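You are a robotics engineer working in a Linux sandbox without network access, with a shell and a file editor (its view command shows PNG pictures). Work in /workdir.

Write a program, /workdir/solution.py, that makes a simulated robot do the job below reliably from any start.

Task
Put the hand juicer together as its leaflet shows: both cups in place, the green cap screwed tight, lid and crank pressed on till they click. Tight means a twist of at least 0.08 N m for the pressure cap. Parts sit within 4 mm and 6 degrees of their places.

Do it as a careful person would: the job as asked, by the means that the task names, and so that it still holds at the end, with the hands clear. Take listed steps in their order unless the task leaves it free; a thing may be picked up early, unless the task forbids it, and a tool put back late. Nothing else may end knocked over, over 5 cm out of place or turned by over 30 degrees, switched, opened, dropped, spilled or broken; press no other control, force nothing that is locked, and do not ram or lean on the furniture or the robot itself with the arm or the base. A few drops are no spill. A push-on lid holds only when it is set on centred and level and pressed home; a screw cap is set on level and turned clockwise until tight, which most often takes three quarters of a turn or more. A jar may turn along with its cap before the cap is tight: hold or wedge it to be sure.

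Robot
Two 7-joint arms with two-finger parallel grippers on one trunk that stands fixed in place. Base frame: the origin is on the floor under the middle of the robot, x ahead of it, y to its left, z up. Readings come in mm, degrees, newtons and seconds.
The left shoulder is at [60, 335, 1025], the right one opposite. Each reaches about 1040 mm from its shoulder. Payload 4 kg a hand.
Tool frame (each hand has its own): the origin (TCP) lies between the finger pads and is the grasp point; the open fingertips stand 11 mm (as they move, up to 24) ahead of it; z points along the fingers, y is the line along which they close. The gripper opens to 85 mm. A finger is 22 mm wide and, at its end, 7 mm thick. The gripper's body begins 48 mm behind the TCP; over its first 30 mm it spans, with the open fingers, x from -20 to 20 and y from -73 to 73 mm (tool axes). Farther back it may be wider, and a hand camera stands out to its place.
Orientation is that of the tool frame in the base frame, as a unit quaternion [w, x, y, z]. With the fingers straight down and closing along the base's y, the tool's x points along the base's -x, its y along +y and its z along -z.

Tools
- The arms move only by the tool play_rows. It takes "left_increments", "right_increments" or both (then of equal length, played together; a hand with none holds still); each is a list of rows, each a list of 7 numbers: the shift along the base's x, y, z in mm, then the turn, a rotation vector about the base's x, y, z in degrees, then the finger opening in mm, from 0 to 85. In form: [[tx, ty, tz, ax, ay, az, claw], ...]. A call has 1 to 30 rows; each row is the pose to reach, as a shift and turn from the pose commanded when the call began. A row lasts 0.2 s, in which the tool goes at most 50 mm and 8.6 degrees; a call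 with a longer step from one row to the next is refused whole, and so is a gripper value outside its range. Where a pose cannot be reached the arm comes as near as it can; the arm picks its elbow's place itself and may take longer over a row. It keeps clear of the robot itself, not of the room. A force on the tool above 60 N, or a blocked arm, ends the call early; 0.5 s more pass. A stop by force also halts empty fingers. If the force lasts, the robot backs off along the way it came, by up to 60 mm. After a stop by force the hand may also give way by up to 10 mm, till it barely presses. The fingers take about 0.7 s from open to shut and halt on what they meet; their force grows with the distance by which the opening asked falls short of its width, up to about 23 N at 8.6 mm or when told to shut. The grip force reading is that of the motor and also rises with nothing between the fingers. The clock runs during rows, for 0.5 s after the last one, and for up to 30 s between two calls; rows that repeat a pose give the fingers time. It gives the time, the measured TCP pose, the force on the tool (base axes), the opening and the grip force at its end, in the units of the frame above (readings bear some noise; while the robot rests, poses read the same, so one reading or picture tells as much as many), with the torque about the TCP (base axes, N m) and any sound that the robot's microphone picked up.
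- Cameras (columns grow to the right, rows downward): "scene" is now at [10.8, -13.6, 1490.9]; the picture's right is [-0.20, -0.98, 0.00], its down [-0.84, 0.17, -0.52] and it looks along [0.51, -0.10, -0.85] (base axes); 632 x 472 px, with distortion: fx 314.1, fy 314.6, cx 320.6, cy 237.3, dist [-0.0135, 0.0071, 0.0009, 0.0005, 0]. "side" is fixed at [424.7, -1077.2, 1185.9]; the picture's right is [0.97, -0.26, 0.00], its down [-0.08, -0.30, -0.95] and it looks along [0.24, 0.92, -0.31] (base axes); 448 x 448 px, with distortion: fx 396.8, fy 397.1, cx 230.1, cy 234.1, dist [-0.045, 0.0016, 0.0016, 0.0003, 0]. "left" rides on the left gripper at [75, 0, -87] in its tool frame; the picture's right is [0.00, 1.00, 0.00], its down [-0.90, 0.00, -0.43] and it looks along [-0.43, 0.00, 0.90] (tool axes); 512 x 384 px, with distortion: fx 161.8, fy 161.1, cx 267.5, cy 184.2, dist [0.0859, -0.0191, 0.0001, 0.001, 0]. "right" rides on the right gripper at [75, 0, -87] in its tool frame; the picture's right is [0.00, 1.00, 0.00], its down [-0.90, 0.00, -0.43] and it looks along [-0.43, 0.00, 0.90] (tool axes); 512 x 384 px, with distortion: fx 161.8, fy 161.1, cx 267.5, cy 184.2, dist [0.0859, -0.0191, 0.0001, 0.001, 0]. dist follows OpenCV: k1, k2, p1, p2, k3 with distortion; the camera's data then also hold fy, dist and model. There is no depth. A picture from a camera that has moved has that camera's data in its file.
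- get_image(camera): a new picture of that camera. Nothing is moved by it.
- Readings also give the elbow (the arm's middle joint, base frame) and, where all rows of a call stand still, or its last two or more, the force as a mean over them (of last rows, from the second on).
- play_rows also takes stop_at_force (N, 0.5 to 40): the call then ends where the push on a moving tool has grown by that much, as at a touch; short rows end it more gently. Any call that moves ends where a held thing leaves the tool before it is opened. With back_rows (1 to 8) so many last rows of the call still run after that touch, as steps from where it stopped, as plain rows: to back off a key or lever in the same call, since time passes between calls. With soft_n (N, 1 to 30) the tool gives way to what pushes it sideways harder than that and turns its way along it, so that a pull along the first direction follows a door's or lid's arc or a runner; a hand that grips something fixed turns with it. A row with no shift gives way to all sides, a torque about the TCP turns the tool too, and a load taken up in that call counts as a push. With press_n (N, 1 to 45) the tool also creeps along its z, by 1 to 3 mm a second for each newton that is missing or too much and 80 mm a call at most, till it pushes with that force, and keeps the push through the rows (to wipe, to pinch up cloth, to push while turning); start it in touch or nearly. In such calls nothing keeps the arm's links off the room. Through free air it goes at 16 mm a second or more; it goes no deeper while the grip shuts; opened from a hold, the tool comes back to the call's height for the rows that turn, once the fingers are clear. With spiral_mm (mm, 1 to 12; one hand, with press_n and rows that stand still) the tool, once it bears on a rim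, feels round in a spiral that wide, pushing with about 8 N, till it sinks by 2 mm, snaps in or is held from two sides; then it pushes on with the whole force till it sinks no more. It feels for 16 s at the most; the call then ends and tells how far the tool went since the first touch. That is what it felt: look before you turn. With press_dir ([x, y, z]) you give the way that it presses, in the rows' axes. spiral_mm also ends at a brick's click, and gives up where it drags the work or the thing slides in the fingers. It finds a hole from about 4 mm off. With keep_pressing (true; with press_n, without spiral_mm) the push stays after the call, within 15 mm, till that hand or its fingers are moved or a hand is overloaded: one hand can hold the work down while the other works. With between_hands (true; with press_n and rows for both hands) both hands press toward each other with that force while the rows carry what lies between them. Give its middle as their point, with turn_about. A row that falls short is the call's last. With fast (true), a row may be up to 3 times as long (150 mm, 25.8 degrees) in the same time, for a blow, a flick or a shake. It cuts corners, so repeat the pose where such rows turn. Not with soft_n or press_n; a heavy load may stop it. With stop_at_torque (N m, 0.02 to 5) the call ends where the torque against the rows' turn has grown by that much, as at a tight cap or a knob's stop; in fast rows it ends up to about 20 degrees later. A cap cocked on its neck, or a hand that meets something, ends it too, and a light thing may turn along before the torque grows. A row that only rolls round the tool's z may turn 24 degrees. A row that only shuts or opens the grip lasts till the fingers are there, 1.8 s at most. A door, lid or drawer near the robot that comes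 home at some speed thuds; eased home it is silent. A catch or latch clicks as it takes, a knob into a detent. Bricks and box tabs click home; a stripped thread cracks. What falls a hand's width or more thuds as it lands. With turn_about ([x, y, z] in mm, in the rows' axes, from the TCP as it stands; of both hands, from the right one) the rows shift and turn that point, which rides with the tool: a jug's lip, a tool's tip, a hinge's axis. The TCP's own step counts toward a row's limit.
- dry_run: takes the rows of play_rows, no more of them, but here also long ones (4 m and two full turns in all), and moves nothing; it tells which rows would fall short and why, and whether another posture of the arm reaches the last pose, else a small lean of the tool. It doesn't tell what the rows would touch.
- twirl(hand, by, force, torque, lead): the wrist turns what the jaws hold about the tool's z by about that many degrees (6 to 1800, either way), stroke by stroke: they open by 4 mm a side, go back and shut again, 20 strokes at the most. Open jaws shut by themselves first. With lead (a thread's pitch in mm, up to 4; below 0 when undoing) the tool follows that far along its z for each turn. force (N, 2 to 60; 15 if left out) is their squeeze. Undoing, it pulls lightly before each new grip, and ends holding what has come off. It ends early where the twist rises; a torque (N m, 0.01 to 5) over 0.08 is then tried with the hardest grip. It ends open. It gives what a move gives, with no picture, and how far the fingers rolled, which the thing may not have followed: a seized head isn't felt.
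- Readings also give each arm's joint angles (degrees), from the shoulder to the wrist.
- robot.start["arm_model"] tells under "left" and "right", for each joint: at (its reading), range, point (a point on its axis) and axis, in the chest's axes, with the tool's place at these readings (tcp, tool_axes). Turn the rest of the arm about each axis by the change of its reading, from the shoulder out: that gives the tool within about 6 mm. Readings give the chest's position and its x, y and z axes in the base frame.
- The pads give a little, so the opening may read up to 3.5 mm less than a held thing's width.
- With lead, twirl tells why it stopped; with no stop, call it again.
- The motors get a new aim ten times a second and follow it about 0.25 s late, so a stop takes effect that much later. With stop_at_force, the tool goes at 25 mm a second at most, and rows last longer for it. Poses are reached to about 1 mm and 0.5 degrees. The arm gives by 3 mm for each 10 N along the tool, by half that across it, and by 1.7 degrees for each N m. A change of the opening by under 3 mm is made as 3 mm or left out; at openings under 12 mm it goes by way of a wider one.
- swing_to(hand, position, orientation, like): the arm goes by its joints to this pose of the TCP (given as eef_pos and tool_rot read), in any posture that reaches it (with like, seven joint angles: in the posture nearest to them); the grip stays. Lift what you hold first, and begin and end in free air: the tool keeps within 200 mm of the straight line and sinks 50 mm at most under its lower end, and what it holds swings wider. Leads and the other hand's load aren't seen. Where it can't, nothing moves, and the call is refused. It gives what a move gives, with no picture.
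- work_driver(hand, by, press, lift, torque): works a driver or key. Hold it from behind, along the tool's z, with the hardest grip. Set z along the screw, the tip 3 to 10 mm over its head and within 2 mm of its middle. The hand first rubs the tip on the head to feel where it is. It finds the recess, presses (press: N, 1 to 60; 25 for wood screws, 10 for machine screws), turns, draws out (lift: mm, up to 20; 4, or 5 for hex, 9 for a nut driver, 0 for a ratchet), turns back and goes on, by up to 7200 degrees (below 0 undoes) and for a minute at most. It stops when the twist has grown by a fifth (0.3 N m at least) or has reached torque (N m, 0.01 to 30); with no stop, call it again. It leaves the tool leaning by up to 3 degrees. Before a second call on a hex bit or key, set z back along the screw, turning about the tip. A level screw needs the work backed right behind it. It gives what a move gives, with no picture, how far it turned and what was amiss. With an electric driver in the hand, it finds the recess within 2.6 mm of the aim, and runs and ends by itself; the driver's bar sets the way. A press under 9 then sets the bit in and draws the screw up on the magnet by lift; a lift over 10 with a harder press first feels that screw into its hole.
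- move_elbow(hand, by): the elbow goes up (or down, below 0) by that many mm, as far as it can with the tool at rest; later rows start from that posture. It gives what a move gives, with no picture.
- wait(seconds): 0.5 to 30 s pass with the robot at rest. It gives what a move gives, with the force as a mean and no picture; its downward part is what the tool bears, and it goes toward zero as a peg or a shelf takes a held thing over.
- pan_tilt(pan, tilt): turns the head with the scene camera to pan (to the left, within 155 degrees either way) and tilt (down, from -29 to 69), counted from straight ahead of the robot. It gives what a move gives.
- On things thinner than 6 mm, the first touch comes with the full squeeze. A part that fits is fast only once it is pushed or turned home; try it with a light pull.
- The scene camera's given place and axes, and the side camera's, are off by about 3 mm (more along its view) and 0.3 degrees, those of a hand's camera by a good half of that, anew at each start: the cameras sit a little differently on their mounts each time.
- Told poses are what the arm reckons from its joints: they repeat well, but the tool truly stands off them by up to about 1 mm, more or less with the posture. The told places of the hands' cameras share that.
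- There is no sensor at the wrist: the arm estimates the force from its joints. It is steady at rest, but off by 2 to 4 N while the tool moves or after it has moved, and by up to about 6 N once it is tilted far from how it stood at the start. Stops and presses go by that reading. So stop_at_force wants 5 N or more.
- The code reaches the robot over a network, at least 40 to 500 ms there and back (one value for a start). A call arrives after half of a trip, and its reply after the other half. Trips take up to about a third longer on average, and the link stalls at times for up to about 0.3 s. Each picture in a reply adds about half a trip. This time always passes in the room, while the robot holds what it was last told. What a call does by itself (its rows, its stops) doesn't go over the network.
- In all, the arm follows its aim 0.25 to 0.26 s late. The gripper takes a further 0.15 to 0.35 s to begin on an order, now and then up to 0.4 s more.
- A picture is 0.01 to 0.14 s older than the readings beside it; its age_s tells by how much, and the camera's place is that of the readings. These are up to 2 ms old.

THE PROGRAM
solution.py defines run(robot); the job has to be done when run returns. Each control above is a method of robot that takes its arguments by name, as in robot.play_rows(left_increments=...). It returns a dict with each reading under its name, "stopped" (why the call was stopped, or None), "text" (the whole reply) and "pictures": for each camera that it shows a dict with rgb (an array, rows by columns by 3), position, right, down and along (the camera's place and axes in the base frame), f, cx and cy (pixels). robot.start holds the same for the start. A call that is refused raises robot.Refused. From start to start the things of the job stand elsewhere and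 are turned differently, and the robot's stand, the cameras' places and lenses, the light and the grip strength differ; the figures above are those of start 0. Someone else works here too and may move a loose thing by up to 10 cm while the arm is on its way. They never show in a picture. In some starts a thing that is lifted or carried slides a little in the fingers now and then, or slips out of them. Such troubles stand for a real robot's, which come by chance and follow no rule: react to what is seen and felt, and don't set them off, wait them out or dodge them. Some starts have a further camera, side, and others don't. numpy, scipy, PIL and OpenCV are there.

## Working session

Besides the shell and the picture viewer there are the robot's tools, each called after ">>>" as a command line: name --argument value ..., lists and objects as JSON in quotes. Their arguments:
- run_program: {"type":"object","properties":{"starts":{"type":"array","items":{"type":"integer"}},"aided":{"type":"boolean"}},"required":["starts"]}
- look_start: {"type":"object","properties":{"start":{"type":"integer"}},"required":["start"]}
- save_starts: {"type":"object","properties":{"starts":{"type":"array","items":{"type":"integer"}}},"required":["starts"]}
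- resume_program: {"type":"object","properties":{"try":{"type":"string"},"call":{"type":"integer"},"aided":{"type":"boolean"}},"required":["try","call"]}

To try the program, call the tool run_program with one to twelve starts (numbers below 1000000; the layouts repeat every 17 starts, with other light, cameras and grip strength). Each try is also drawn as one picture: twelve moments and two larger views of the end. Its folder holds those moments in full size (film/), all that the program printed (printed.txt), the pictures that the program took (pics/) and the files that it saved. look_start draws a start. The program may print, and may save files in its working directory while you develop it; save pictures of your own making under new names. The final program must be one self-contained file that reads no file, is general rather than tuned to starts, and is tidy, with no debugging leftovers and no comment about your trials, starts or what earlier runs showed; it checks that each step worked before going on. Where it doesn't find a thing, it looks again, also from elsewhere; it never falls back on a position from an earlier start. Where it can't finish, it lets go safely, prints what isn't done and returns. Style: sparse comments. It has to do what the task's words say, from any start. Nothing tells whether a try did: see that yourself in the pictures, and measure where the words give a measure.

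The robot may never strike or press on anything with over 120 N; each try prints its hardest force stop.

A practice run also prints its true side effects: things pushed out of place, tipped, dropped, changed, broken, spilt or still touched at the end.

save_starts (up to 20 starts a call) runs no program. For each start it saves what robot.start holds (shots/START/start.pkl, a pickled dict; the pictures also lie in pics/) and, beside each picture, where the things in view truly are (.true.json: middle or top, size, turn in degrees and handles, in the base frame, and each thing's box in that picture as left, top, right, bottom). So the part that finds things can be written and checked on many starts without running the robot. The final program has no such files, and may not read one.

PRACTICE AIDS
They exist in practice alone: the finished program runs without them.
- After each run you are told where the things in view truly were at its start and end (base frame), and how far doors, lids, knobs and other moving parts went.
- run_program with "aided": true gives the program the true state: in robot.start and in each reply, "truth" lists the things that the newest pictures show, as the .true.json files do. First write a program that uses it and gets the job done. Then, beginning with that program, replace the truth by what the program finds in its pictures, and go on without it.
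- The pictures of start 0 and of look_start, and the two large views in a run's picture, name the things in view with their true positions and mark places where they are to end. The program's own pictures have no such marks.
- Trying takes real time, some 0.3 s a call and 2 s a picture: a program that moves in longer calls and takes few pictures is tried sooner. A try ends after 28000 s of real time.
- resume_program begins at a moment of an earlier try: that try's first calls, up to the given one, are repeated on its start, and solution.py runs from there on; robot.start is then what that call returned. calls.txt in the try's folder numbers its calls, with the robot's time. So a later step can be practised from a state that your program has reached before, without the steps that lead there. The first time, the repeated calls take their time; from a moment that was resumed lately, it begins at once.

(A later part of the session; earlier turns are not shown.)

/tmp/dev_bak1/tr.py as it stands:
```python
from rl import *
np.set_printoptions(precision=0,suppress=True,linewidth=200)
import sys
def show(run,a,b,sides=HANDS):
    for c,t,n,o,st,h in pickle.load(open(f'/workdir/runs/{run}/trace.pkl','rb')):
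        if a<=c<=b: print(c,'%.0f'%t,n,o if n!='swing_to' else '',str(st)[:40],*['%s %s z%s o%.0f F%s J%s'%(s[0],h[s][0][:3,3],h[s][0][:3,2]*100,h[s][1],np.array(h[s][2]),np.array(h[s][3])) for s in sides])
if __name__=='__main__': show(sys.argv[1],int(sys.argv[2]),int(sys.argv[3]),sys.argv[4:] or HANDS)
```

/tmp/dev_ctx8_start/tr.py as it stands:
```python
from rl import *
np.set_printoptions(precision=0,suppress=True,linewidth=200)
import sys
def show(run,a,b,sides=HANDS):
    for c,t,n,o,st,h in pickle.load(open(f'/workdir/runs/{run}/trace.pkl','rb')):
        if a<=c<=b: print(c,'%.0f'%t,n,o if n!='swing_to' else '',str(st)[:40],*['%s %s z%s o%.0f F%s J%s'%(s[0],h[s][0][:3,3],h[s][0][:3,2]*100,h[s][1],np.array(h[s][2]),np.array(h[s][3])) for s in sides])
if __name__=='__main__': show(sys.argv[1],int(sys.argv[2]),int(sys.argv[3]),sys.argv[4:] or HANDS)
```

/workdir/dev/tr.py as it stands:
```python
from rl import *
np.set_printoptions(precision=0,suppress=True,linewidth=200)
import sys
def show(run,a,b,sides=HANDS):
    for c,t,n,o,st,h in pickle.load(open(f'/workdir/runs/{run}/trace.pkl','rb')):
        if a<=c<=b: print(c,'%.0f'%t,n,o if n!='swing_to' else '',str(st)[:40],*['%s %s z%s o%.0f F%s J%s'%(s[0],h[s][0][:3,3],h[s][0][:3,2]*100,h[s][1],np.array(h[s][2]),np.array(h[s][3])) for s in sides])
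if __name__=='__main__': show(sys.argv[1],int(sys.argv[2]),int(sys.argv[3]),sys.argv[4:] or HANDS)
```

>>> run_program --starts '[153,154,155,157,160,161,162,163,164,165,166,169]' --aided true

```text
start 153: the program ran to its end; ended at 990 s after 529 calls; force stops 0; side effects: none; picture: runs/037_start153/film.png
truly, at the start (base frame, mm): juicer stand middle [650.0, -94.0, 804.0], turned -91.0 degrees; juice cup middle [547.0, -334.0, 784.0], turned -165.0 degrees; juicer bowl middle [745.0, 275.0, 792.0], turned -17.0 degrees; seal ring middle [512.0, -7.0, 756.0], turned -4.0 degrees; auger middle [486.0, -423.0, 823.0], turned -156.0 degrees; strainer middle [825.0, -375.0, 781.0], turned 2.0 degrees; pulp cup middle [487.0, 117.0, 784.0], turned -12.0 degrees; pusher middle [477.0, -260.0, 773.0], turned 78.0 degrees; juicer lid middle [649.0, -479.0, 779.0], turned -80.0 degrees; crank middle [483.0, -103.0, 764.0], turned 121.0 degrees; pressure cap middle [796.0, 55.0, 761.0], turned 175.0 degrees; juicer board middle [630.0, -94.0, 748.0], turned -91.0 degrees
truly, at the end (base frame, mm): juicer stand middle [650.0, -94.0, 804.0], turned -91.0 degrees; juice cup middle [647.0, -212.0, 790.0], turned -166.0 degrees; juicer bowl middle [659.0, -94.0, 872.0], turned -92.0 degrees; seal ring middle [649.0, -93.0, 841.0], turned -30.0 degrees; auger middle [649.0, -94.0, 921.0], turned -52.0 degrees; strainer middle [649.0, -94.0, 882.0], turned 179.0 degrees; pulp cup middle [654.0, 24.0, 790.0], turned 61.0 degrees; pusher middle [684.0, -95.0, 947.0], turned -39.0 degrees; juicer lid middle [649.0, -94.0, 927.0], turned -91.0 degrees; crank middle [616.0, -93.0, 995.0], turned -91.0 degrees; pressure cap middle [653.0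, 10.0, 865.0], turned 98.0 degrees
done 10;

start 154: the program ran to its end; ended at 913 s after 568 calls; force stops 0; side effects: none; picture: runs/037_start154/film.png
truly, at the start (base frame, mm): juicer stand middle [660.0, -59.0, 804.0], turned -94.0 degrees; juice cup middle [768.0, -346.0, 784.0], turned 63.0 degrees; juicer bowl middle [617.0, 344.0, 792.0], turned -84.0 degrees; seal ring middle [679.0, 151.0, 756.0], turned 122.0 degrees; auger middle [488.0, -138.0, 823.0], turned -75.0 degrees; strainer middle [830.0, -259.0, 775.0], turned 50.0 degrees; pulp cup middle [518.0, 116.0, 784.0], turned 90.0 degrees; pusher middle [579.0, -264.0, 773.0], turned -136.0 degrees; juicer lid middle [580.0, -385.0, 779.0], turned 107.0 degrees; crank middle [489.0, -42.0, 764.0], turned 18.0 degrees; pressure cap middle [800.0, 53.0, 761.0], turned 60.0 degrees; juicer board middle [640.0, -58.0, 748.0], turned -94.0 degrees
truly, at the end (base frame, mm): juicer stand middle [660.0, -59.0, 804.0], turned -94.0 degrees; juice cup middle [652.0, -176.0, 790.0], turned 151.0 degrees; juicer bowl middle [670.0, -61.0, 872.0], turned -93.0 degrees; seal ring middle [660.0, -61.0, 841.0], turned -153.0 degrees; auger middle [660.0, -61.0, 921.0], turned -116.0 degrees; strainer middle [659.0, -61.0, 882.0], turned -79.0 degrees; pulp cup middle [667.0, 59.0, 790.0], turned 164.0 degrees; pusher middle [695.0, -63.0, 947.0], turned 141.0 degrees; juicer lid middle [660.0, -61.0, 927.0], turned -94.0 degrees; crank middle [627.0, -59.0, 995.0], turned -94.0 degrees; pressure cap middle [665.0, 43.0, 865.0], turned 32.0 degrees
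done 10;

start 155: the program ran to its end; ended at 1019 s after 627 calls; force stops 0; side effects: none; picture: runs/037_start155/film.png
truly, at the start (base frame, mm): juicer stand middle [617.0, -75.0, 804.0], turned -91.0 degrees; juice cup middle [570.0, -409.0, 784.0], turned -82.0 degrees; juicer bowl middle [517.0, 289.0, 792.0], turned -94.0 degrees; seal ring middle [470.0, 104.0, 756.0], turned -142.0 degrees; auger middle [431.0, -403.0, 823.0], turned 48.0 degrees; strainer middle [687.0, -297.0, 788.0], turned -91.0 degrees; pulp cup middle [474.0, -110.0, 784.0], turned -90.0 degrees; pusher middle [738.0, -117.0, 773.0], turned 102.0 degrees; juicer lid middle [702.0, -438.0, 779.0], turned -96.0 degrees; crank middle [631.0, 111.0, 765.0], turned 48.0 degrees; pressure cap middle [755.0, 171.0, 761.0], turned -122.0 degrees; juicer board middle [597.0, -74.0, 748.0], turned -91.0 degrees
truly, at the end (base frame, mm): juicer stand middle [617.0, -75.0, 804.0], turned -91.0 degrees; juice cup middle [613.0, -193.0, 790.0], turned -69.0 degrees; juicer bowl middle [627.0, -77.0, 872.0], turned -90.0 degrees; seal ring middle [618.0, -77.0, 841.0], turned -140.0 degrees; auger middle [617.0, -77.0, 921.0], turned 44.0 degrees; strainer middle [617.0, -76.0, 882.0], turned -59.0 degrees; pulp cup middle [620.0, 43.0, 790.0], turned 13.0 degrees; pusher middle [652.0, -78.0, 949.0], turned 99.0 degrees; juicer lid middle [617.0, -77.0, 928.0], turned -92.0 degrees; crank middle [584.0, -77.0, 995.0], turned -90.0 degrees; pressure cap middle [617.0, 27.0, 865.0], turned 164.0 degrees; kitchen cloth middle [638.0, -711.0, 763.0], its own corners [[606.0, -807.0, 746.0], [680.0, -779.0, 741.0], [649.0, -630.0, 741.0], [530.0, -682.0, 741.0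]], 24% lying open
done 10; [369] lid: it slipped out of the fingers. [421] lid: the right arm was stopped: stopped in row 5 (right hand): the held thi [423] lid: it slipped out of the fingers. [558] crank: it slipped out of the fingers.

start 157: the program ran to its end; ended at 918 s after 550 calls; force stops 0; side effects: none; picture: runs/037_start157/film.png
truly, at the start (base frame, mm): juicer stand middle [509.0, 94.0, 804.0], turned -91.0 degrees; juice cup middle [330.0, -91.0, 784.0], turned 81.0 degrees; juicer bowl middle [556.0, 502.0, 792.0], turned 3.0 degrees; seal ring middle [377.0, -5.0, 756.0], turned -1.0 degrees; auger middle [412.0, -158.0, 823.0], turned 8.0 degrees; strainer middle [704.0, -171.0, 775.0], turned 57.0 degrees; pulp cup middle [426.0, 302.0, 784.0], turned -107.0 degrees; pusher middle [651.0, 144.0, 773.0], turned -59.0 degrees; juicer lid middle [536.0, -277.0, 779.0], turned 162.0 degrees; crank middle [660.0, 47.0, 758.0], turned -21.0 degrees; pressure cap middle [563.0, 361.0, 761.0], turned -47.0 degrees; juicer board middle [489.0, 94.0, 748.0], turned -91.0 degrees
truly, at the end (base frame, mm): juicer stand middle [509.0, 94.0, 804.0], turned -91.0 degrees; juice cup middle [506.0, -23.0, 790.0], turned -11.0 degrees; juicer bowl middle [519.0, 94.0, 872.0], turned -91.0 degrees; seal ring middle [509.0, 94.0, 841.0], turned 106.0 degrees; auger middle [510.0, 94.0, 921.0], turned 127.0 degrees; strainer middle [509.0, 94.0, 882.0], turned -120.0 degrees; pulp cup middle [512.0, 212.0, 790.0], turned -48.0 degrees; pusher middle [545.0, 92.0, 947.0], turned 14.0 degrees; juicer lid middle [509.0, 94.0, 927.0], turned -92.0 degrees; crank middle [477.0, 95.0, 995.0], turned -91.0 degrees; pressure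 cap middle [510.0, 198.0, 865.0], turned -47.0 degrees; kitchen cloth middle [537.0, -661.0, 763.0], its own corners [[506.0, -757.0, 746.0], [579.0, -729.0, 741.0], [549.0, -581.0, 741.0], [430.0, -632.0, 741.0]], 24% lying open
done 10;

start 160: the program ran to its end; ended at 961 s after 560 calls; force stops 0; side effects: none; picture: runs/037_start160/film.png
truly, at the start (base frame, mm): juicer stand middle [569.0, -112.0, 804.0], turned -88.0 degrees; juice cup middle [407.0, -256.0, 784.0], turned -63.0 degrees; juicer bowl middle [552.0, 279.0, 792.0], turned -62.0 degrees; seal ring middle [388.0, -24.0, 756.0], turned 69.0 degrees; auger middle [401.0, -424.0, 823.0], turned 137.0 degrees; strainer middle [702.0, -376.0, 788.0], turned -113.0 degrees; pulp cup middle [421.0, 83.0, 784.0], turned -88.0 degrees; pusher middle [463.0, -507.0, 773.0], turned 160.0 degrees; juicer lid middle [553.0, -381.0, 779.0], turned -2.0 degrees; crank middle [362.0, 67.0, 757.0], turned -170.0 degrees; pressure cap middle [709.0, -132.0, 761.0], turned 116.0 degrees; juicer board middle [549.0, -113.0, 748.0], turned -88.0 degrees
truly, at the end (base frame, mm): juicer stand middle [569.0, -112.0, 804.0], turned -88.0 degrees; juice cup middle [574.0, -229.0, 790.0], turned -73.0 degrees; juicer bowl middle [580.0, -112.0, 872.0], turned -88.0 degrees; seal ring middle [570.0, -111.0, 841.0], turned 46.0 degrees; auger middle [570.0, -112.0, 921.0], turned -83.0 degrees; strainer middle [570.0, -112.0, 882.0], turned 173.0 degrees; pulp cup middle [564.0, 6.0, 790.0], turned 5.0 degrees; pusher middle [606.0, -112.0, 947.0], turned -66.0 degrees; juicer lid middle [570.0, -112.0, 927.0], turned -89.0 degrees; crank middle [537.0, -112.0, 995.0], turned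 -90.0 degrees; pressure cap middle [566.0, -8.0, 865.0], turned -67.0 degrees
done 10;

start 161: the program ran to its end; ended at 968 s after 550 calls; force stops 0; side effects: none; picture: runs/037_start161/film.png
truly, at the start (base frame, mm): juicer stand middle [572.0, 29.0, 804.0], turned -86.0 degrees; juice cup middle [342.0, -253.0, 767.0], turned -86.0 degrees; juicer bowl middle [465.0, 365.0, 792.0], turned 16.0 degrees; seal ring middle [425.0, 130.0, 756.0], turned -86.0 degrees; auger middle [447.0, -370.0, 823.0], turned 123.0 degrees; strainer middle [660.0, -186.0, 788.0], turned -86.0 degrees; pulp cup middle [420.0, 220.0, 784.0], turned -86.0 degrees; pusher middle [693.0, 92.0, 773.0], turned 169.0 degrees; juicer lid middle [642.0, -353.0, 779.0], turned 151.0 degrees; crank middle [408.0, -50.0, 764.0], turned 127.0 degrees; pressure cap middle [607.0, 241.0, 761.0], turned -10.0 degrees; juicer board middle [552.0, 28.0, 748.0], turned -86.0 degrees
truly, at the end (base frame, mm): juicer stand middle [572.0, 29.0, 804.0], turned -86.0 degrees; juice cup middle [579.0, -88.0, 790.0], turned 80.0 degrees; juicer bowl middle [581.0, 31.0, 872.0], turned -88.0 degrees; seal ring middle [571.0, 31.0, 841.0], turned -69.0 degrees; auger middle [571.0, 31.0, 921.0], turned 83.0 degrees; strainer middle [571.0, 30.0, 882.0], turned 53.0 degrees; pulp cup middle [564.0, 147.0, 790.0], turned -11.0 degrees; pusher middle [606.0, 31.0, 947.0], turned -144.0 degrees; juicer lid middle [571.0, 31.0, 927.0], turned -88.0 degrees; crank middle [538.0, 30.0, 995.0], turned -87.0 degrees; pressure cap middle [567.0, 135.0, 865.0], turned -22.0 degrees; kitchen cloth middle [587.0, -661.0, 763.0], its own corners [[556.0, -757.0, 746.0],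 [629.0, -729.0, 741.0], [599.0, -581.0, 741.0], [480.0, -632.0, 741.0]], 24% lying open
done 10; [352] auger: it slipped out of the fingers.

start 162: the program ran to its end; ended at 1744 s after 783 calls; force stops 0; side effects: ju crank on the floor; picture: runs/037_start162/film.png
truly, at the start (base frame, mm): juicer stand middle [588.0, -52.0, 804.0], turned -90.0 degrees; juice cup middle [485.0, -260.0, 784.0], turned 165.0 degrees; juicer bowl middle [589.0, 324.0, 792.0], turned -89.0 degrees; seal ring middle [447.0, 94.0, 756.0], turned -26.0 degrees; auger middle [505.0, -385.0, 823.0], turned 139.0 degrees; strainer middle [664.0, -272.0, 788.0], turned -90.0 degrees; pulp cup middle [428.0, 230.0, 784.0], turned 58.0 degrees; pusher middle [747.0, -182.0, 761.0], turned 111.0 degrees; juicer lid middle [662.0, -416.0, 779.0], turned 143.0 degrees; crank middle [448.0, -46.0, 773.0], turned 0.0 degrees; pressure cap middle [478.0, 315.0, 761.0], turned 62.0 degrees; juicer board middle [568.0, -52.0, 748.0], turned -90.0 degrees
truly, at the end (base frame, mm): juicer stand middle [588.0, -52.0, 804.0], turned -90.0 degrees; juice cup middle [588.0, -171.0, 790.0], turned 150.0 degrees; juicer bowl middle [597.0, -54.0, 872.0], turned -88.0 degrees; seal ring middle [586.0, -54.0, 841.0], turned -27.0 degrees; auger middle [586.0, -54.0, 921.0], turned -163.0 degrees; strainer middle [587.0, -55.0, 882.0], turned -47.0 degrees; pulp cup middle [586.0, 66.0, 790.0], turned 135.0 degrees; pusher middle [622.0, -54.0, 949.0], turned 172.0 degrees; juicer lid middle [587.0, -54.0, 928.0], turned -89.0 degrees; crank middle [510.0, -305.0, 13.0], turned -1.0 degrees; pressure cap middle [583.0, 50.0, 865.0], turned 80.0 degrees; kitchen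 cloth middle [638.0, -761.0, 763.0], its own corners [[606.0, -857.0, 746.0], [680.0, -829.0, 741.0], [649.0, -680.0, 741.0], [530.0, -732.0, 741.0]], 24% lying open
done 9; [305] strainer: it slipped out of the fingers. [491] crank: it slipped out of the fingers. [597] crank: it is not to be found. [688] crank: it is not to be found. [781] crank: it is not to be found. [781] Stopped: the crank could not be put in place. Not done: crank.

start 163: the program ran to its end; ended at 826 s after 513 calls; force stops 0; side effects: none; picture: runs/037_start163/film.png
truly, at the start (base frame, mm): juicer stand middle [564.0, -19.0, 804.0], turned -90.0 degrees; juice cup middle [425.0, -219.0, 784.0], turned -90.0 degrees; juicer bowl middle [579.0, 374.0, 792.0], turned 78.0 degrees; seal ring middle [366.0, 103.0, 752.0], turned -108.0 degrees; auger middle [417.0, -390.0, 823.0], turned -36.0 degrees; strainer middle [707.0, -289.0, 788.0], turned -7.0 degrees; pulp cup middle [389.0, 190.0, 784.0], turned 114.0 degrees; pusher middle [540.0, -215.0, 773.0], turned -81.0 degrees; juicer lid middle [591.0, -440.0, 777.0], turned -90.0 degrees; crank middle [358.0, -13.0, 758.0], turned -165.0 degrees; pressure cap middle [686.0, 42.0, 761.0], turned 110.0 degrees; juicer board middle [544.0, -19.0, 748.0], turned -90.0 degrees
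truly, at the end (base frame, mm): juicer stand middle [564.0, -19.0, 804.0], turned -90.0 degrees; juice cup middle [565.0, -136.0, 790.0], turned 45.0 degrees; juicer bowl middle [573.0, -18.0, 872.0], turned -90.0 degrees; seal ring middle [562.0, -18.0, 841.0], turned -34.0 degrees; auger middle [564.0, -19.0, 921.0], turned -30.0 degrees; strainer middle [563.0, -18.0, 882.0], turned 83.0 degrees; pulp cup middle [564.0, 99.0, 790.0], turned -171.0 degrees; pusher middle [598.0, -19.0, 947.0], turned 8.0 degrees; juicer lid middle [563.0, -18.0, 927.0], turned -91.0 degrees; crank middle [530.0, -18.0, 995.0], turned -91.0 degrees; pressure cap middle [563.0, 86.0, 865.0], turned 20.0 degrees; kitchen cloth middle [588.0, -761.0, 763.0], its own corners [[556.0, -857.0, 746.0], [630.0, -829.0, 741.0], [599.0, -680.0, 741.0], [480.0, -732.0, 741.0]], 24% lying open
done 10;

start 164: the program ran to its end; ended at 1013 s after 615 calls; force stops 0; side effects: none; picture: runs/037_start164/film.png
truly, at the start (base frame, mm): juicer stand middle [516.0, -15.0, 804.0], turned -87.0 degrees; juice cup middle [513.0, -232.0, 784.0], turned -41.0 degrees; juicer bowl middle [507.0, 354.0, 792.0], turned 31.0 degrees; seal ring middle [366.0, 105.0, 756.0], turned 43.0 degrees; auger middle [446.0, -331.0, 823.0], turned 109.0 degrees; strainer middle [733.0, 67.0, 775.0], turned 89.0 degrees; pulp cup middle [364.0, 177.0, 784.0], turned -87.0 degrees; pusher middle [411.0, -200.0, 773.0], turned 89.0 degrees; juicer lid middle [573.0, -361.0, 779.0], turned -85.0 degrees; crank middle [353.0, -21.0, 765.0], turned -152.0 degrees; pressure cap middle [435.0, 168.0, 761.0], turned 76.0 degrees; juicer board middle [496.0, -16.0, 748.0], turned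 -87.0 degrees; juicer leaflet middle [851.0, -337.0, 873.0], turned -91.0 degrees
truly, at the end (base frame, mm): juicer stand middle [516.0, -15.0, 804.0], turned -87.0 degrees; juice cup middle [523.0, -133.0, 790.0], turned 98.0 degrees; juicer bowl middle [525.0, -13.0, 872.0], turned -88.0 degrees; seal ring middle [515.0, -13.0, 841.0], turned 62.0 degrees; auger middle [515.0, -13.0, 921.0], turned 126.0 degrees; strainer middle [515.0, -13.0, 882.0], turned 142.0 degrees; pulp cup middle [508.0, 104.0, 790.0], turned 7.0 degrees; pusher middle [550.0, -12.0, 947.0], turned 166.0 degrees; juicer lid middle [515.0, -13.0, 927.0], turned -87.0 degrees; crank middle [482.0, -16.0, 995.0], turned -85.0 degrees; pressure cap middle [510.0, 91.0, 865.0], turned -14.0 degrees; kitchen cloth middle [538.0, -761.0, 763.0], its own corners [[506.0, -857.0, 746.0], [580.0, -829.0, 741.0], [549.0, -680.0, 741.0], [430.0, -732.0, 741.0]], 24% lying open
done 10; [144] cap: the fingers missed it. [279] seal: the right arm cannot get there.

start 165: the program ran to its end; ended at 954 s after 526 calls; force stops 0; side effects: none; picture: runs/037_start165/film.png
truly, at the start (base frame, mm): juicer stand middle [681.0, -8.0, 804.0], turned -90.0 degrees; juice cup middle [519.0, -185.0, 784.0], turned -67.0 degrees; juicer bowl middle [690.0, 390.0, 792.0], turned -72.0 degrees; seal ring middle [498.0, 126.0, 756.0], turned -3.0 degrees; auger middle [510.0, -300.0, 823.0], turned -148.0 degrees; strainer middle [670.0, -229.0, 788.0], turned 81.0 degrees; pulp cup middle [540.0, 191.0, 784.0], turned -90.0 degrees; pusher middle [668.0, 196.0, 773.0], turned -76.0 degrees; juicer lid middle [692.0, -387.0, 779.0], turned -43.0 degrees; crank middle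 [479.0, -76.0, 759.0], turned -161.0 degrees; pressure cap middle [803.0, -38.0, 761.0], turned -14.0 degrees; juicer board middle [661.0, -8.0, 748.0], turned -90.0 degrees
truly, at the end (base frame, mm): juicer stand middle [681.0, -8.0, 804.0], turned -90.0 degrees; juice cup middle [682.0, -126.0, 790.0], turned -62.0 degrees; juicer bowl middle [691.0, -8.0, 872.0], turned -90.0 degrees; seal ring middle [680.0, -8.0, 841.0], turned 97.0 degrees; auger middle [681.0, -8.0, 921.0], turned 164.0 degrees; strainer middle [680.0, -8.0, 882.0], turned 125.0 degrees; pulp cup middle [680.0, 109.0, 790.0], turned -57.0 degrees; pusher middle [715.0, -9.0, 947.0], turned 31.0 degrees; juicer lid middle [681.0, -8.0, 927.0], turned -89.0 degrees; crank middle [648.0, -8.0, 995.0], turned -90.0 degrees; pressure cap middle [681.0, 96.0, 865.0], turned -33.0 degrees; kitchen cloth middle [688.0, -711.0, 763.0], its own corners [[656.0, -807.0, 746.0], [730.0, -779.0, 741.0], [699.0, -630.0, 741.0], [580.0, -682.0, 741.0]], 24% lying open
done 10;

start 166: the program ran to its end; ended at 878 s after 560 calls; force stops 0; side effects: none; picture: runs/037_start166/film.png
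truly, at the start (base frame, mm): juicer stand middle [665.0, -21.0, 804.0], turned 92.0 degrees; juice cup middle [432.0, -236.0, 784.0], turned 108.0 degrees; juicer bowl middle [536.0, 362.0, 792.0], turned -162.0 degrees; seal ring middle [416.0, 113.0, 756.0], turned -89.0 degrees; auger middle [515.0, -58.0, 823.0], turned -49.0 degrees; strainer middle [629.0, -291.0, 788.0], turned -3.0 degrees; pulp cup middle [583.0, 203.0, 784.0], turned -46.0 degrees; pusher middle [377.0, 183.0, 773.0], turned 48.0 degrees; juicer lid middle [563.0, -435.0, 775.0], turned -3.0 degrees; crank middle [518.0, -174.0, 765.0], turned -57.0 degrees; pressure cap middle [505.0, 228.0, 761.0], turned -96.0 degrees; juicer board middle [537.0, 4.0, 748.0], turned -89.0 degrees
truly, at the end (base frame, mm): juicer stand middle [665.0, -21.0, 804.0], turned 92.0 degrees; juice cup middle [660.0, 96.0, 790.0], turned 96.0 degrees; juicer bowl middle [656.0, -22.0, 872.0], turned 91.0 degrees; seal ring middle [665.0, -21.0, 841.0], turned 28.0 degrees; auger middle [666.0, -22.0, 921.0], turned -131.0 degrees; strainer middle [665.0, -22.0, 882.0], turned 119.0 degrees; pulp cup middle [671.0, -138.0, 790.0], turned -29.0 degrees; pusher middle [631.0, -22.0, 949.0], turned 167.0 degrees; juicer lid middle [666.0, -21.0, 928.0], turned 91.0 degrees; crank middle [699.0, -21.0, 995.0], turned 91.0 degrees; pressure cap middle [668.0, -126.0, 865.0], turned 115.0 degrees; kitchen cloth middle [587.0, -761.0, 763.0], its own corners [[556.0, -857.0, 746.0], [629.0, -829.0, 741.0], [599.0, -681.0, 741.0], [480.0, -732.0, 741.0]], 24% lying open
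done 10; [335] auger: it is no longer where it was. [348] auger: it is no longer where it was.

start 169: the program ran to its end; ended at 960 s after 499 calls; force stops 0; side effects: none; picture: runs/037_start169/film.png
truly, at the start (base frame, mm): juicer stand middle [611.0, 114.0, 804.0], turned -89.0 degrees; juice cup middle [462.0, -47.0, 784.0], turned 61.0 degrees; juicer bowl middle [549.0, 505.0, 792.0], turned -139.0 degrees; seal ring middle [463.0, 180.0, 756.0], turned 65.0 degrees; auger middle [552.0, -104.0, 823.0], turned 15.0 degrees; strainer middle [738.0, -139.0, 788.0], turned -132.0 degrees; pulp cup middle [440.0, 312.0, 784.0], turned -16.0 degrees; pusher middle [470.0, -251.0, 773.0], turned 36.0 degrees; juicer lid middle [615.0, -318.0, 776.0], turned -175.0 degrees; crank middle [549.0, 309.0, 765.0], turned -142.0 degrees; pressure cap middle [733.0, 314.0, 761.0], turned 154.0 degrees; juicer board middle [591.0, 113.0, 748.0], turned -89.0 degrees
truly, at the end (base frame, mm): juicer stand middle [611.0, 114.0, 804.0], turned -89.0 degrees; juice cup middle [612.0, -4.0, 790.0], turned 152.0 degrees; juicer bowl middle [620.0, 114.0, 872.0], turned -90.0 degrees; seal ring middle [610.0, 115.0, 841.0], turned 78.0 degrees; auger middle [610.0, 115.0, 921.0], turned 30.0 degrees; strainer middle [609.0, 114.0, 882.0], turned -42.0 degrees; pulp cup middle [609.0, 232.0, 790.0], turned 45.0 degrees; pusher middle [644.0, 115.0, 947.0], turned 143.0 degrees; juicer lid middle [610.0, 114.0, 927.0], turned -90.0 degrees; crank middle [577.0, 115.0, 995.0], turned -90.0 degrees; pressure cap middle [610.0, 218.0, 865.0], turned 156.0 degrees; kitchen cloth middle [637.0, -661.0, 763.0], its own corners [[606.0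, -757.0, 746.0], [679.0, -729.0, 741.0], [649.0, -581.0, 741.0], [530.0, -632.0, 741.0]], 24% lying open
done 10;
```

```bash
cd /workdir/runs; grep -n "" 037_start162/notes.txt | awk -F: '{print}' | grep -A14 "plan crank" | cut -c1-220 | head -30; grep -B3 -A8 "Trouble with the strainer" 037_start162/notes.txt | cut -c1-200; cd ../dev; python3 tr.py 037_start162 484 492 right
```

```text
160:480 859s plan crank: arm=right kind=[0 0 0] cost=0.16 final=True opening=48 goal=[586.1 -54.2 975.4] err[-0.0 -0.6 0.0] tilt 0:0 yaw 0.1
161:484 866s pregrasp crank: score=0.50 err[-0.0 -0.6 0.0] tilt 0:0 yaw 0.1
162:487 872s gripped crank: width=26.60 expected=26 err[-3.0 0.4 0.0] tilt 0:1 yaw -4.9
163:489 874s in hand crank: support=[0.68 139.5] moved=[-2.0 -0.10 -0.20 -0.01 2.1 -5.4] err[-3.3 0.3 0.2] tilt 0:1 yaw -5.3
164:   [491] stopped: stopped in row 5 (right hand): the held thing left the tool; the commanded pose is now the measured one
165:491 Trouble with the crank: it slipped out of the fingers.
166:   [493] heard: thud
167:504 893s wide crank: score=0.13 at=[541.0 57.2 760.0] 
168:   [506] swing_to right
169:512 937s located crank: score=0.06 by=0.00 err[57.8 383.7 767.0] tilt 5:86 yaw 132.5
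170:524 959s wide crank: score=0.10 at=[528.2 13.6 769.3] err[57.8 383.7 767.0] tilt 5:86 yaw 132.5
171:530 1000s located crank: score=0.05 by=0.00 err[57.8 383.7 767.0] tilt 5:86 yaw 132.5
172:   [531] move_elbow left
173:   [533] swing_to left
174:   [556] swing_to left
303 560s in hand strainer: support=[0.68 521.6] moved=[-0.27 0.20 1.6 -0.86 -0.49 0.10] err[0.4 0.2 -0.4] tilt 1:1
   [305] stopped: stopped in row 6 (right hand): the held thing left the tool; the commanded pose is now the measured one
   [305] heard: thud
305 Trouble with the strainer: it slipped out of the fingers.
319 580s wide strainer: score=0.50 at=[668.0 -203.7 774.7] 
325 590s located strainer: score=0.55 by=0.69 err[-0.3 -0.1 0.4] tilt 71:70
325 590s plan strainer: arm=right kind=[0 -8 180] cost=4.48 final=True opening=26.50 goal=[588.7 -53.9 846.3] err[-0.3 -0.1 0.4] tilt 71:70
   [329] move_elbow right
330 602s pregrasp strainer: score=0.43 err[-0.3 -0.1 0.4] tilt 71:70
333 608s gripped strainer: width=5.20 expected=4.50 err[-0.2 0.9 0.2] tilt 71:70
335 610s in hand strainer: support=[0.60 533.5] moved=[-0.82 0.18 0.12 -0.49 -0.75 0.44] err[0.0 0.5 0.9] tilt 71:71
342 620s track stand: share=0.68 length=1272.89 err[0.2 -0.4 -0.8] tilt 0:0 yaw 0.4
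485 867 play_rows {} None r [448. -12. 822.] z[   0.   -0. -100.] o48 F[-1. -1.  1.] J[ 17.  47. -38.  92.  34.  54.  53.]
486 870 play_rows {'stop_at_force': 7} None r [448. -13. 782.] z[   0.   -0. -100.] o48 F[-0. -1.  1.] J[ 18.  50. -36.  94.  37.  49.  51.]
487 872 play_rows {} None r [448. -13. 782.] z[   0.   -0. -100.] o27 F[-0. -1.  1.] J[ 18.  50. -36.  94.  37.  49.  51.]
488 874 play_rows {} None r [448. -13. 806.] z[   0.    1. -100.] o27 F[-1. -1.  0.] J[ 17.  48. -37.  93.  35.  51.  52.]
491 877 play_rows {} stopped in row 5 (right hand): the held  r [448. -13. 984.] z[   1.    1. -100.] o0 F[ 1. -3.  0.] J[ 14.  35. -44.  79.  25.  75.  61.]
```

```bash
cd /workdir/runs; grep -B6 -A7 "Trouble" 037_start155/notes.txt | cut -c1-210
```

```text
358 605s located lid: score=0.65 by=0.40 err[1.0 0.2 -0.7] tilt 0:0 yaw -0.5
358 605s plan lid: arm=right kind=[0 8 0] cost=0.88 final=True opening=54.50 goal=[616.5 -77.8 901.4] err[1.0 0.2 -0.7] tilt 0:0 yaw -0.5
362 610s pregrasp lid: score=0.53 err[1.0 0.2 -0.7] tilt 0:0 yaw -0.5
365 616s gripped lid: width=33.30 expected=32.50 err[0.9 0.3 -1.0] tilt 0:0 yaw -0.2
367 618s in hand lid: support=[0.59 435.7] moved=[-0.76 -0.61 0.47 0.78 -0.30 -0.98] err[1.4 0.3 -0.3] tilt 0:0 yaw -0.2
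   [369] stopped: stopped in row 5 (right hand): the held thing left the tool; the commanded pose is now the measured one
369 Trouble with the lid: it slipped out of the fingers.
382 632s wide lid: score=0.59 at=[834.1 -475.3 740.3] 
388 639s located lid: score=0.65 by=0.78 err[-0.2 0.4 -0.4] tilt 0:0 yaw 0.5
388 639s plan lid: arm=right kind=[0 20 0] cost=2.35 final=False opening=54.50 goal=[630.9 -365.6 752.0] err[-0.2 0.4 -0.4] tilt 0:0 yaw 0.5
392 646s pregrasp lid: score=0.64 err[-0.2 0.4 -0.4] tilt 0:0 yaw 0.5
395 651s gripped lid: width=32.30 expected=32.50 err[-0.1 -0.6 -0.6] tilt 0:0 yaw 0.5
397 653s in hand lid: support=[0.77 398.7] moved=[0.32 -0.05 0.43 -0.09 -0.04 0.74] err[-0.5 0.0 -0.4] tilt 0:0 yaw 0.3
401 658s in hand lid: support=[0.77 404.9] moved=[-0.12 -0.00 0.60 -0.58 0.12 0.38] err[0.5 0.5 -1.2] tilt 0:0 yaw -0.7
--
   [406] move_elbow right
413 674s located lid: score=0.67 by=0.60 err[-0.3 0.7 -0.7] tilt 0:0 yaw 1.2
413 674s plan lid: arm=right kind=[0 8 0] cost=0.88 final=True opening=54.50 goal=[616.5 -77.8 901.4] err[-0.3 0.7 -0.7] tilt 0:0 yaw 1.2
417 679s pregrasp lid: score=0.55 err[-0.3 0.7 -0.7] tilt 0:0 yaw 1.2
420 685s gripped lid: width=33.30 expected=32.50 err[-0.2 0.5 -1.0] tilt 0:0 yaw 0.7
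   [421] stopped: stopped in row 5 (right hand): the held thing left the tool; the commanded pose is now the measured one
421 Trouble with the lid: the right arm was stopped: stopped in row 5 (right hand): the held thing left the tool; the commanded pose is now the measured one.
423 Trouble with the lid: it slipped out of the fingers.
436 702s wide lid: score=0.68 at=[639.5 -360.1 751.5] 
442 710s located lid: score=0.67 by=0.44 err[-0.0 0.8 -0.6] tilt 0:0 yaw 0.7
442 710s plan lid: arm=right kind=[0 8 0] cost=0.88 final=True opening=54.50 goal=[616.5 -77.8 901.4] err[-0.0 0.8 -0.6] tilt 0:0 yaw 0.7
446 716s pregrasp lid: score=0.57 err[-0.0 0.8 -0.6] tilt 0:0 yaw 0.7
449 722s gripped lid: width=33.30 expected=32.50 err[-0.1 0.8 -0.8] tilt 0:0 yaw 0.5
451 723s in hand lid: support=[0.68 453.7] moved=[-1.1 -1.3 0.75 -1.0 0.98 -1.6] err[0.4 1.3 0.6] tilt 0:0 yaw 0.3
458 733s track stand: share=0.58 length=1082.26 err[0.0 0.6 -0.9] tilt 0:0 yaw -0.3
--
552 897s in hand crank: support=[0.56 374.8] moved=[-0.77 0.54 -0.25 0.68 -0.80 0.30] err[0.9 0.5 -0.8] tilt 86:85
   [553] move_elbow left
   [554] of 18: left hand would fall short: row 15, 16, 17, 18 (row 15: joint 6, 7 at its end (1 is at the shoulder); short by 1.0 mm and 47.0 degrees; another posture of the arm reaches the last pose)
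554 900s out of reach left: joints=[45.9 60.9 19.7 69.5 16.2 77.2 -126.5] to=[465.6 198.5 822.4] z=[0.34 0.61 -0.72] 
   [555] move_elbow left
   [556] stopped: stopped in row 6 (left hand): the held thing left the tool; the commanded pose is now the measured one
558 Trouble with the crank: it slipped out of the fingers.
571 918s wide crank: score=0.59 at=[461.9 258.9 752.6] 
   [572] move_elbow left
578 929s located crank: score=0.62 by=1.67 err[0.5 -0.5 -0.1] tilt 0:0 yaw 0.7
578 929s plan crank: arm=right kind=[0 12 0] cost=2.86 final=True opening=48 goal=[616.2 -77.6 975.4] err[0.5 -0.5 -0.1] tilt 0:0 yaw 0.7
   [580] swing_to left
585 943s pregrasp crank: score=0.52 err[0.5 -0.5 -0.1] tilt 0:0 yaw 0.7
588 948s gripped crank: width=26.90 expected=26 err[1.6 3.5 -0.2] tilt 0:0 yaw 4.5
```

```bash
cd /workdir/runs; grep -B6 -A5 "Trouble" 037_start164/notes.txt | cut -c1-230; echo =======;  grep -B4 -A4 "Trouble" 037_start166/notes.txt | cut -c1-200; echo ======; grep -B3 -A4 "Trouble" 037_start161/notes.txt | cut -c1-200
```

```text
   [127] move_elbow left
135 233s located cap: score=0.59 by=1.19 err[0.9 -0.5 0.9] tilt 0:0
135 233s ends cap: votes=[0.93 0.74] err[0.9 -0.5 0.9] tilt 0:0
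135 233s plan cap: arm=left kind=[0 0 0] cost=0.14 final=True opening=51 goal=[510.5 89.1 861.2] err[0.9 -0.5 0.9] tilt 0:0
139 240s pregrasp cap: score=0.50 err[0.9 -0.5 0.9] tilt 0:0
142 246s gripped cap: width=0.00 expected=29 err[47.8 -38.6 0.8] tilt 0:0
144 Trouble with the cap: the fingers missed it.
152 257s located cap: score=0.51 by=60.46 err[1.1 -0.2 -0.1] tilt 0:0
   [156] of 13: left hand would fall short: row 11, 12, 13 (row 11: joint 4 at its end (1 is at the shoulder); short by 2.0 mm and 136.0 degrees; another posture of the arm reaches the last pose)
156 262s out of reach left: joints=[12.8 30.5 23.9 126.4 -52.4 57.6 -56.6] to=[319.0 211.1 833.1] z=[-0.08 0.33 -0.94] 
   [158] swing_to left
161 274s located cap: score=0.60 by=0.56 err[0.7 -0.6 0.0] tilt 0:0
--
269 464s true? bowl: yaw=-1.56 aside=1.24 err[0.7 -0.4 0.2] tilt 0:0 yaw -0.2
276 476s located seal: score=0.36 by=0.39 err[1.2 -0.5 0.8] tilt 0:0
276 476s plan seal: arm=right kind=[0 0 0] cost=0.45 final=True opening=61 goal=[516.1 -13.5 870.2] err[1.2 -0.5 0.8] tilt 0:0
   [278] of 29: right hand would fall short: row 27, 28, 29 (row 27: joint 7 at its end (1 is at the shoulder); short by 1.0 mm and 7.0 degrees; another posture of the arm reaches the last pose)
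278 480s out of reach right: joints=[-57.2 21.6 -50.1 91.0 17.2 75.3 4.6] to=[367.2 104.5 822.5] z=[0.00 0.00 -1.0] 
   [279] of 29: right hand would fall short: row 27, 28, 29 (row 27: joint 7 at its end (1 is at the shoulder); short by 1.0 mm and 7.0 degrees; another posture of the arm reaches the last pose)
279 Trouble with the seal: the right arm cannot get there.
285 488s located seal: score=0.33 by=0.23 err[1.1 -0.3 0.6] tilt 0:0
291 499s located seal: score=0.38 by=0.29 err[1.3 -0.3 0.4] tilt 0:0
291 499s plan seal: arm=right kind=[0 0 0] cost=0.45 final=True opening=61 goal=[516.1 -13.5 870.2] err[1.3 -0.3 0.4] tilt 0:0
297 508s pregrasp seal: score=0.55 err[1.3 -0.3 0.4] tilt 0:0
300 515s gripped seal: width=36.30 expected=39 err[0.2 -0.3 -0.7] tilt 0:0
=======
330 544s located auger: score=0.44 by=1.73 err[-1.2 1.3 -1.6] tilt 1:0
330 544s plan auger: arm=right kind=[0 12 0] cost=1.41 final=True opening=35.80 goal=[664.3 -21.5 849.9] err[-1.2 1.3 -1.6] tilt 1:0
335 551s pregrasp auger: score=0.11 err[-1.2 1.3 -1.6] tilt 1:0
335 551s pregrasp again auger: score=0.28 by=13.01 err[-1.2 1.3 -1.6] tilt 1:0
335 Trouble with the auger: it is no longer where it was.
   [336] move_elbow right
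343 560s located auger: score=0.41 by=6.47 err[-0.5 -0.7 -2.9] tilt 0:0
343 560s plan auger: arm=right kind=[0 12 0] cost=1.41 final=True opening=35.80 goal=[664.3 -21.5 849.9] err[-0.5 -0.7 -2.9] tilt 0:0
348 565s pregrasp auger: score=0.22 err[-0.5 -0.7 -2.9] tilt 0:0
348 565s pregrasp again auger: score=0.33 by=8.91 err[-0.5 -0.7 -2.9] tilt 0:0
348 Trouble with the auger: it is no longer where it was.
355 571s located auger: score=0.44 by=6.08 err[-0.9 1.5 -0.9] tilt 2:0
355 571s plan auger: arm=right kind=[0 12 0] cost=1.41 final=True opening=35.80 goal=[664.3 -21.5 849.9] err[-0.9 1.5 -0.9] tilt 2:0
360 579s pregrasp auger: score=0.29 err[-0.9 1.5 -0.9] tilt 2:0
360 579s pregrasp again auger: score=0.39 by=5.79 err[-0.9 1.5 -0.9] tilt 2:0
======
350 615s in hand auger: support=[0.48 109.2] moved=[-2.3 0.09 4.5 -0.20 0.81 -0.03] err[0.5 1.0 -0.9] tilt 1:0
   [352] stopped: stopped in row 5 (right hand): the held thing left the tool; the commanded pose is now the measured one
   [352] heard: thud
352 Trouble with the auger: it slipped out of the fingers.
365 630s wide auger: score=0.46 at=[450.3 -369.1 751.8] 
371 667s located auger: score=0.47 by=1.15 err[0.5 0.7 -1.1] tilt 2:0
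371 667s plan auger: arm=right kind=[0 8 0] cost=1.02 final=True opening=35.80 goal=[571.6 30.4 850.2] err[0.5 0.7 -1.1] tilt 2:0
376 674s pregrasp auger: score=0.37 err[0.5 0.7 -1.1] tilt 2:0
```

```bash
cd /workdir/dev; cat anom.py | head -30; python3 anom.py 037 2>&1 | cut -c1-200 | head -70
```

```text
import sys,re,glob
for f in sorted(glob.glob('/workdir/runs/%s*/notes.txt'%sys.argv[1])):
    print('==',f.split('/')[3]); lim=float(sys.argv[2]) if len(sys.argv)>2 else 3
    for l in open(f):
        m=re.search(r'err\[(\S+) (\S+) (\S+)\]',l); e=sum(float(x)**2 for x in m.groups())**.5 if m else 0
        if ('Trouble' in l or 'NOT S' in l or 'wide' in l or 'again' in l or 'stopped' in l and 'held thing' not in l or 'Traceback' in l or 'thud' in l or 'The ' in l
            or e>lim and '(old)' not in l and re.search('located|pregrasp |base |seated',l)) : print(l.rstrip()[:150])
== 037_start153
344 659s pregrasp again auger: score=0.41 by=4.85 err[0.2 -1.0 -0.1] tilt 0:0
== 037_start154
== 037_start155
329 557s pregrasp again auger: score=0.36 by=3.70 err[0.1 0.4 -1.4] tilt 1:0
369 Trouble with the lid: it slipped out of the fingers.
382 632s wide lid: score=0.59 at=[834.1 -475.3 740.3]
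421 Trouble with the lid: the right arm was stopped: stopped in row 5 (right hand): the held thing left the tool; the commanded pose is now the measur
423 Trouble with the lid: it slipped out of the fingers.
436 702s wide lid: score=0.68 at=[639.5 -360.1 751.5]
558 Trouble with the crank: it slipped out of the fingers.
571 918s wide crank: score=0.59 at=[461.9 258.9 752.6]
== 037_start157
335 588s NOT SEATED strainer: share=0.64 off=[-2.9 2.3 1.2] tilt=0.76 yaw=-0.00 err[0.6 0.0 1.3] tilt 1:0
357 621s pregrasp again auger: score=0.38 by=3.41 err[-0.2 0.4 -0.1] tilt 0:0
== 037_start160
92 176s NOT SEATED juice cup: share=0.59 off=[1.9 1.3 0.09] tilt=0.90 yaw=-0.00 err[-0.5 -0.3 -0.1] tilt 1:0
99 184s NOT SEATED juice cup: share=0.51 off=[2.2 0.58 -1.0] tilt=0.64 yaw=0.00 err[-0.8 -0.5 -1.2] tilt 1:0
345 602s pregrasp again auger: score=0.43 by=4.80 err[-0.1 0.2 -0.0] tilt 0:0
== 037_start161
   [352] heard: thud
352 Trouble with the auger: it slipped out of the fingers.
365 630s wide auger: score=0.46 at=[450.3 -369.1 751.8]
== 037_start162
83 164s NOT SEATED juice cup: share=0.50 off=[2.7 0.34 -0.48] tilt=1.28 yaw=0.00 err[0.6 -0.3 -0.5] tilt 1:0
   [305] heard: thud
305 Trouble with the strainer: it slipped out of the fingers.
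319 580s wide strainer: score=0.50 at=[668.0 -203.7 774.7]
362 655s pregrasp again auger: score=0.36 by=2.97 err[0.3 -1.0 -1.3] tilt 1:0
491 Trouble with the crank: it slipped out of the fingers.
   [493] heard: thud
504 893s wide crank: score=0.13 at=[541.0 57.2 760.0]
512 937s located crank: score=0.06 by=0.00 err[57.8 383.7 767.0] tilt 5:86 yaw 132.5
524 959s wide crank: score=0.10 at=[528.2 13.6 769.3] err[57.8 383.7 767.0] tilt 5:86 yaw 132.5
530 1000s located crank: score=0.05 by=0.00 err[57.8 383.7 767.0] tilt 5:86 yaw 132.5
557 1055s wide crank: score=0.11 at=[616.3 102.8 767.4] err[57.8 383.7 767.0] tilt 5:86 yaw 132.5
564 1095s located crank: score=0.09 by=0.00 err[140.9 388.4 754.4] tilt 94:86
590 1151s wide crank: score=0.10 at=[674.5 25.5 761.7] err[140.9 388.4 754.4] tilt 94:86
597 1196s located crank: score=0.13 by=0.00 err[140.9 388.4 754.4] tilt 94:86
597 Trouble with the crank: it is not to be found.
604 1215s located crank: score=0.13 by=0.00 err[140.9 388.4 754.4] tilt 94:86
616 1236s wide crank: score=0.06 at=[632.0 77.0 758.9] err[140.9 388.4 754.4] tilt 94:86
622 1275s located crank: score=0.08 by=0.00 err[140.9 388.4 754.4] tilt 94:86
648 1325s wide crank: score=0.09 at=[674.8 25.9 760.0] err[140.9 388.4 754.4] tilt 94:86
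656 1368s located crank: score=0.13 by=0.00 err[140.9 388.4 754.4] tilt 94:86
682 1419s wide crank: score=0.11 at=[616.4 102.8 768.0] err[140.9 388.4 754.4] tilt 94:86
688 1458s located crank: score=0.08 by=0.00 err[141.1 388.4 754.8] tilt 94:86
688 Trouble with the crank: it is not to be found.
695 1475s located crank: score=0.07 by=0.00 err[141.1 388.4 754.8] tilt 94:86
708 1499s wide crank: score=0.07 at=[730.0 292.4 787.7] err[141.1 388.4 754.8] tilt 94:86
714 1538s located crank: score=0.06 by=0.00 err[141.1 388.4 754.8] tilt 94:86
740 1591s wide crank: score=0.09 at=[674.6 25.9 760.9] err[141.1 388.4 754.8] tilt 94:86
747 1634s located crank: score=0.08 by=0.00 err[141.1 388.4 754.8] tilt 94:86
773 1685s wide crank: score=0.09 at=[674.6 25.3 761.6] err[141.1 388.4 754.8] tilt 94:86
781 1729s located crank: score=0.13 by=0.00 err[141.1 388.4 754.8] tilt 94:86
781 Trouble with the crank: it is not to be found.
== 037_start163
493 794s seated crank: share=0.56 off=[0.84 2.7 2.0] tilt=4.72 yaw=0.06 err[2.0 -0.8 2.8] tilt 0:6 yaw -0.6
== 037_start164
32 74s pregrasp again pulp cup: score=0.44 by=2.72 err[0.1 -0.4 -0.1] tilt 0:0
85 161s NOT SEATED juice cup: share=0.56 off=[1.0 2.1 0.09] tilt=2.01 yaw=-0.00 err[1.6 0.2 0.4] tilt 2:0
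144 Trouble with the cap: the fingers missed it.
279 Trouble with the seal: the right arm cannot get there.
567 944s seated crank: share=0.68 off=[-0.56 1.4 1.3] tilt=5.49 yaw=2.68 err[2.3 -0.5 2.4] tilt 0:6 yaw 0.3
581 960s seated crank: share=0.67 off=[-0.51 2.1 1.4] tilt=5.40 yaw=2.52 err[1.8 -0.5 2.4] tilt 0:6 yaw 0.1
== 037_start165
458 835s pregrasp again crank: score=0.33 by=2.25 err[0.5 -1.3 -0.3] tilt 103:103
== 037_start166
335 551s pregrasp again auger: score=0.28 by=13.01 err[-1.2 1.3 -1.6] tilt 1:0
335 Trouble with the auger: it is no longer where it was.
```

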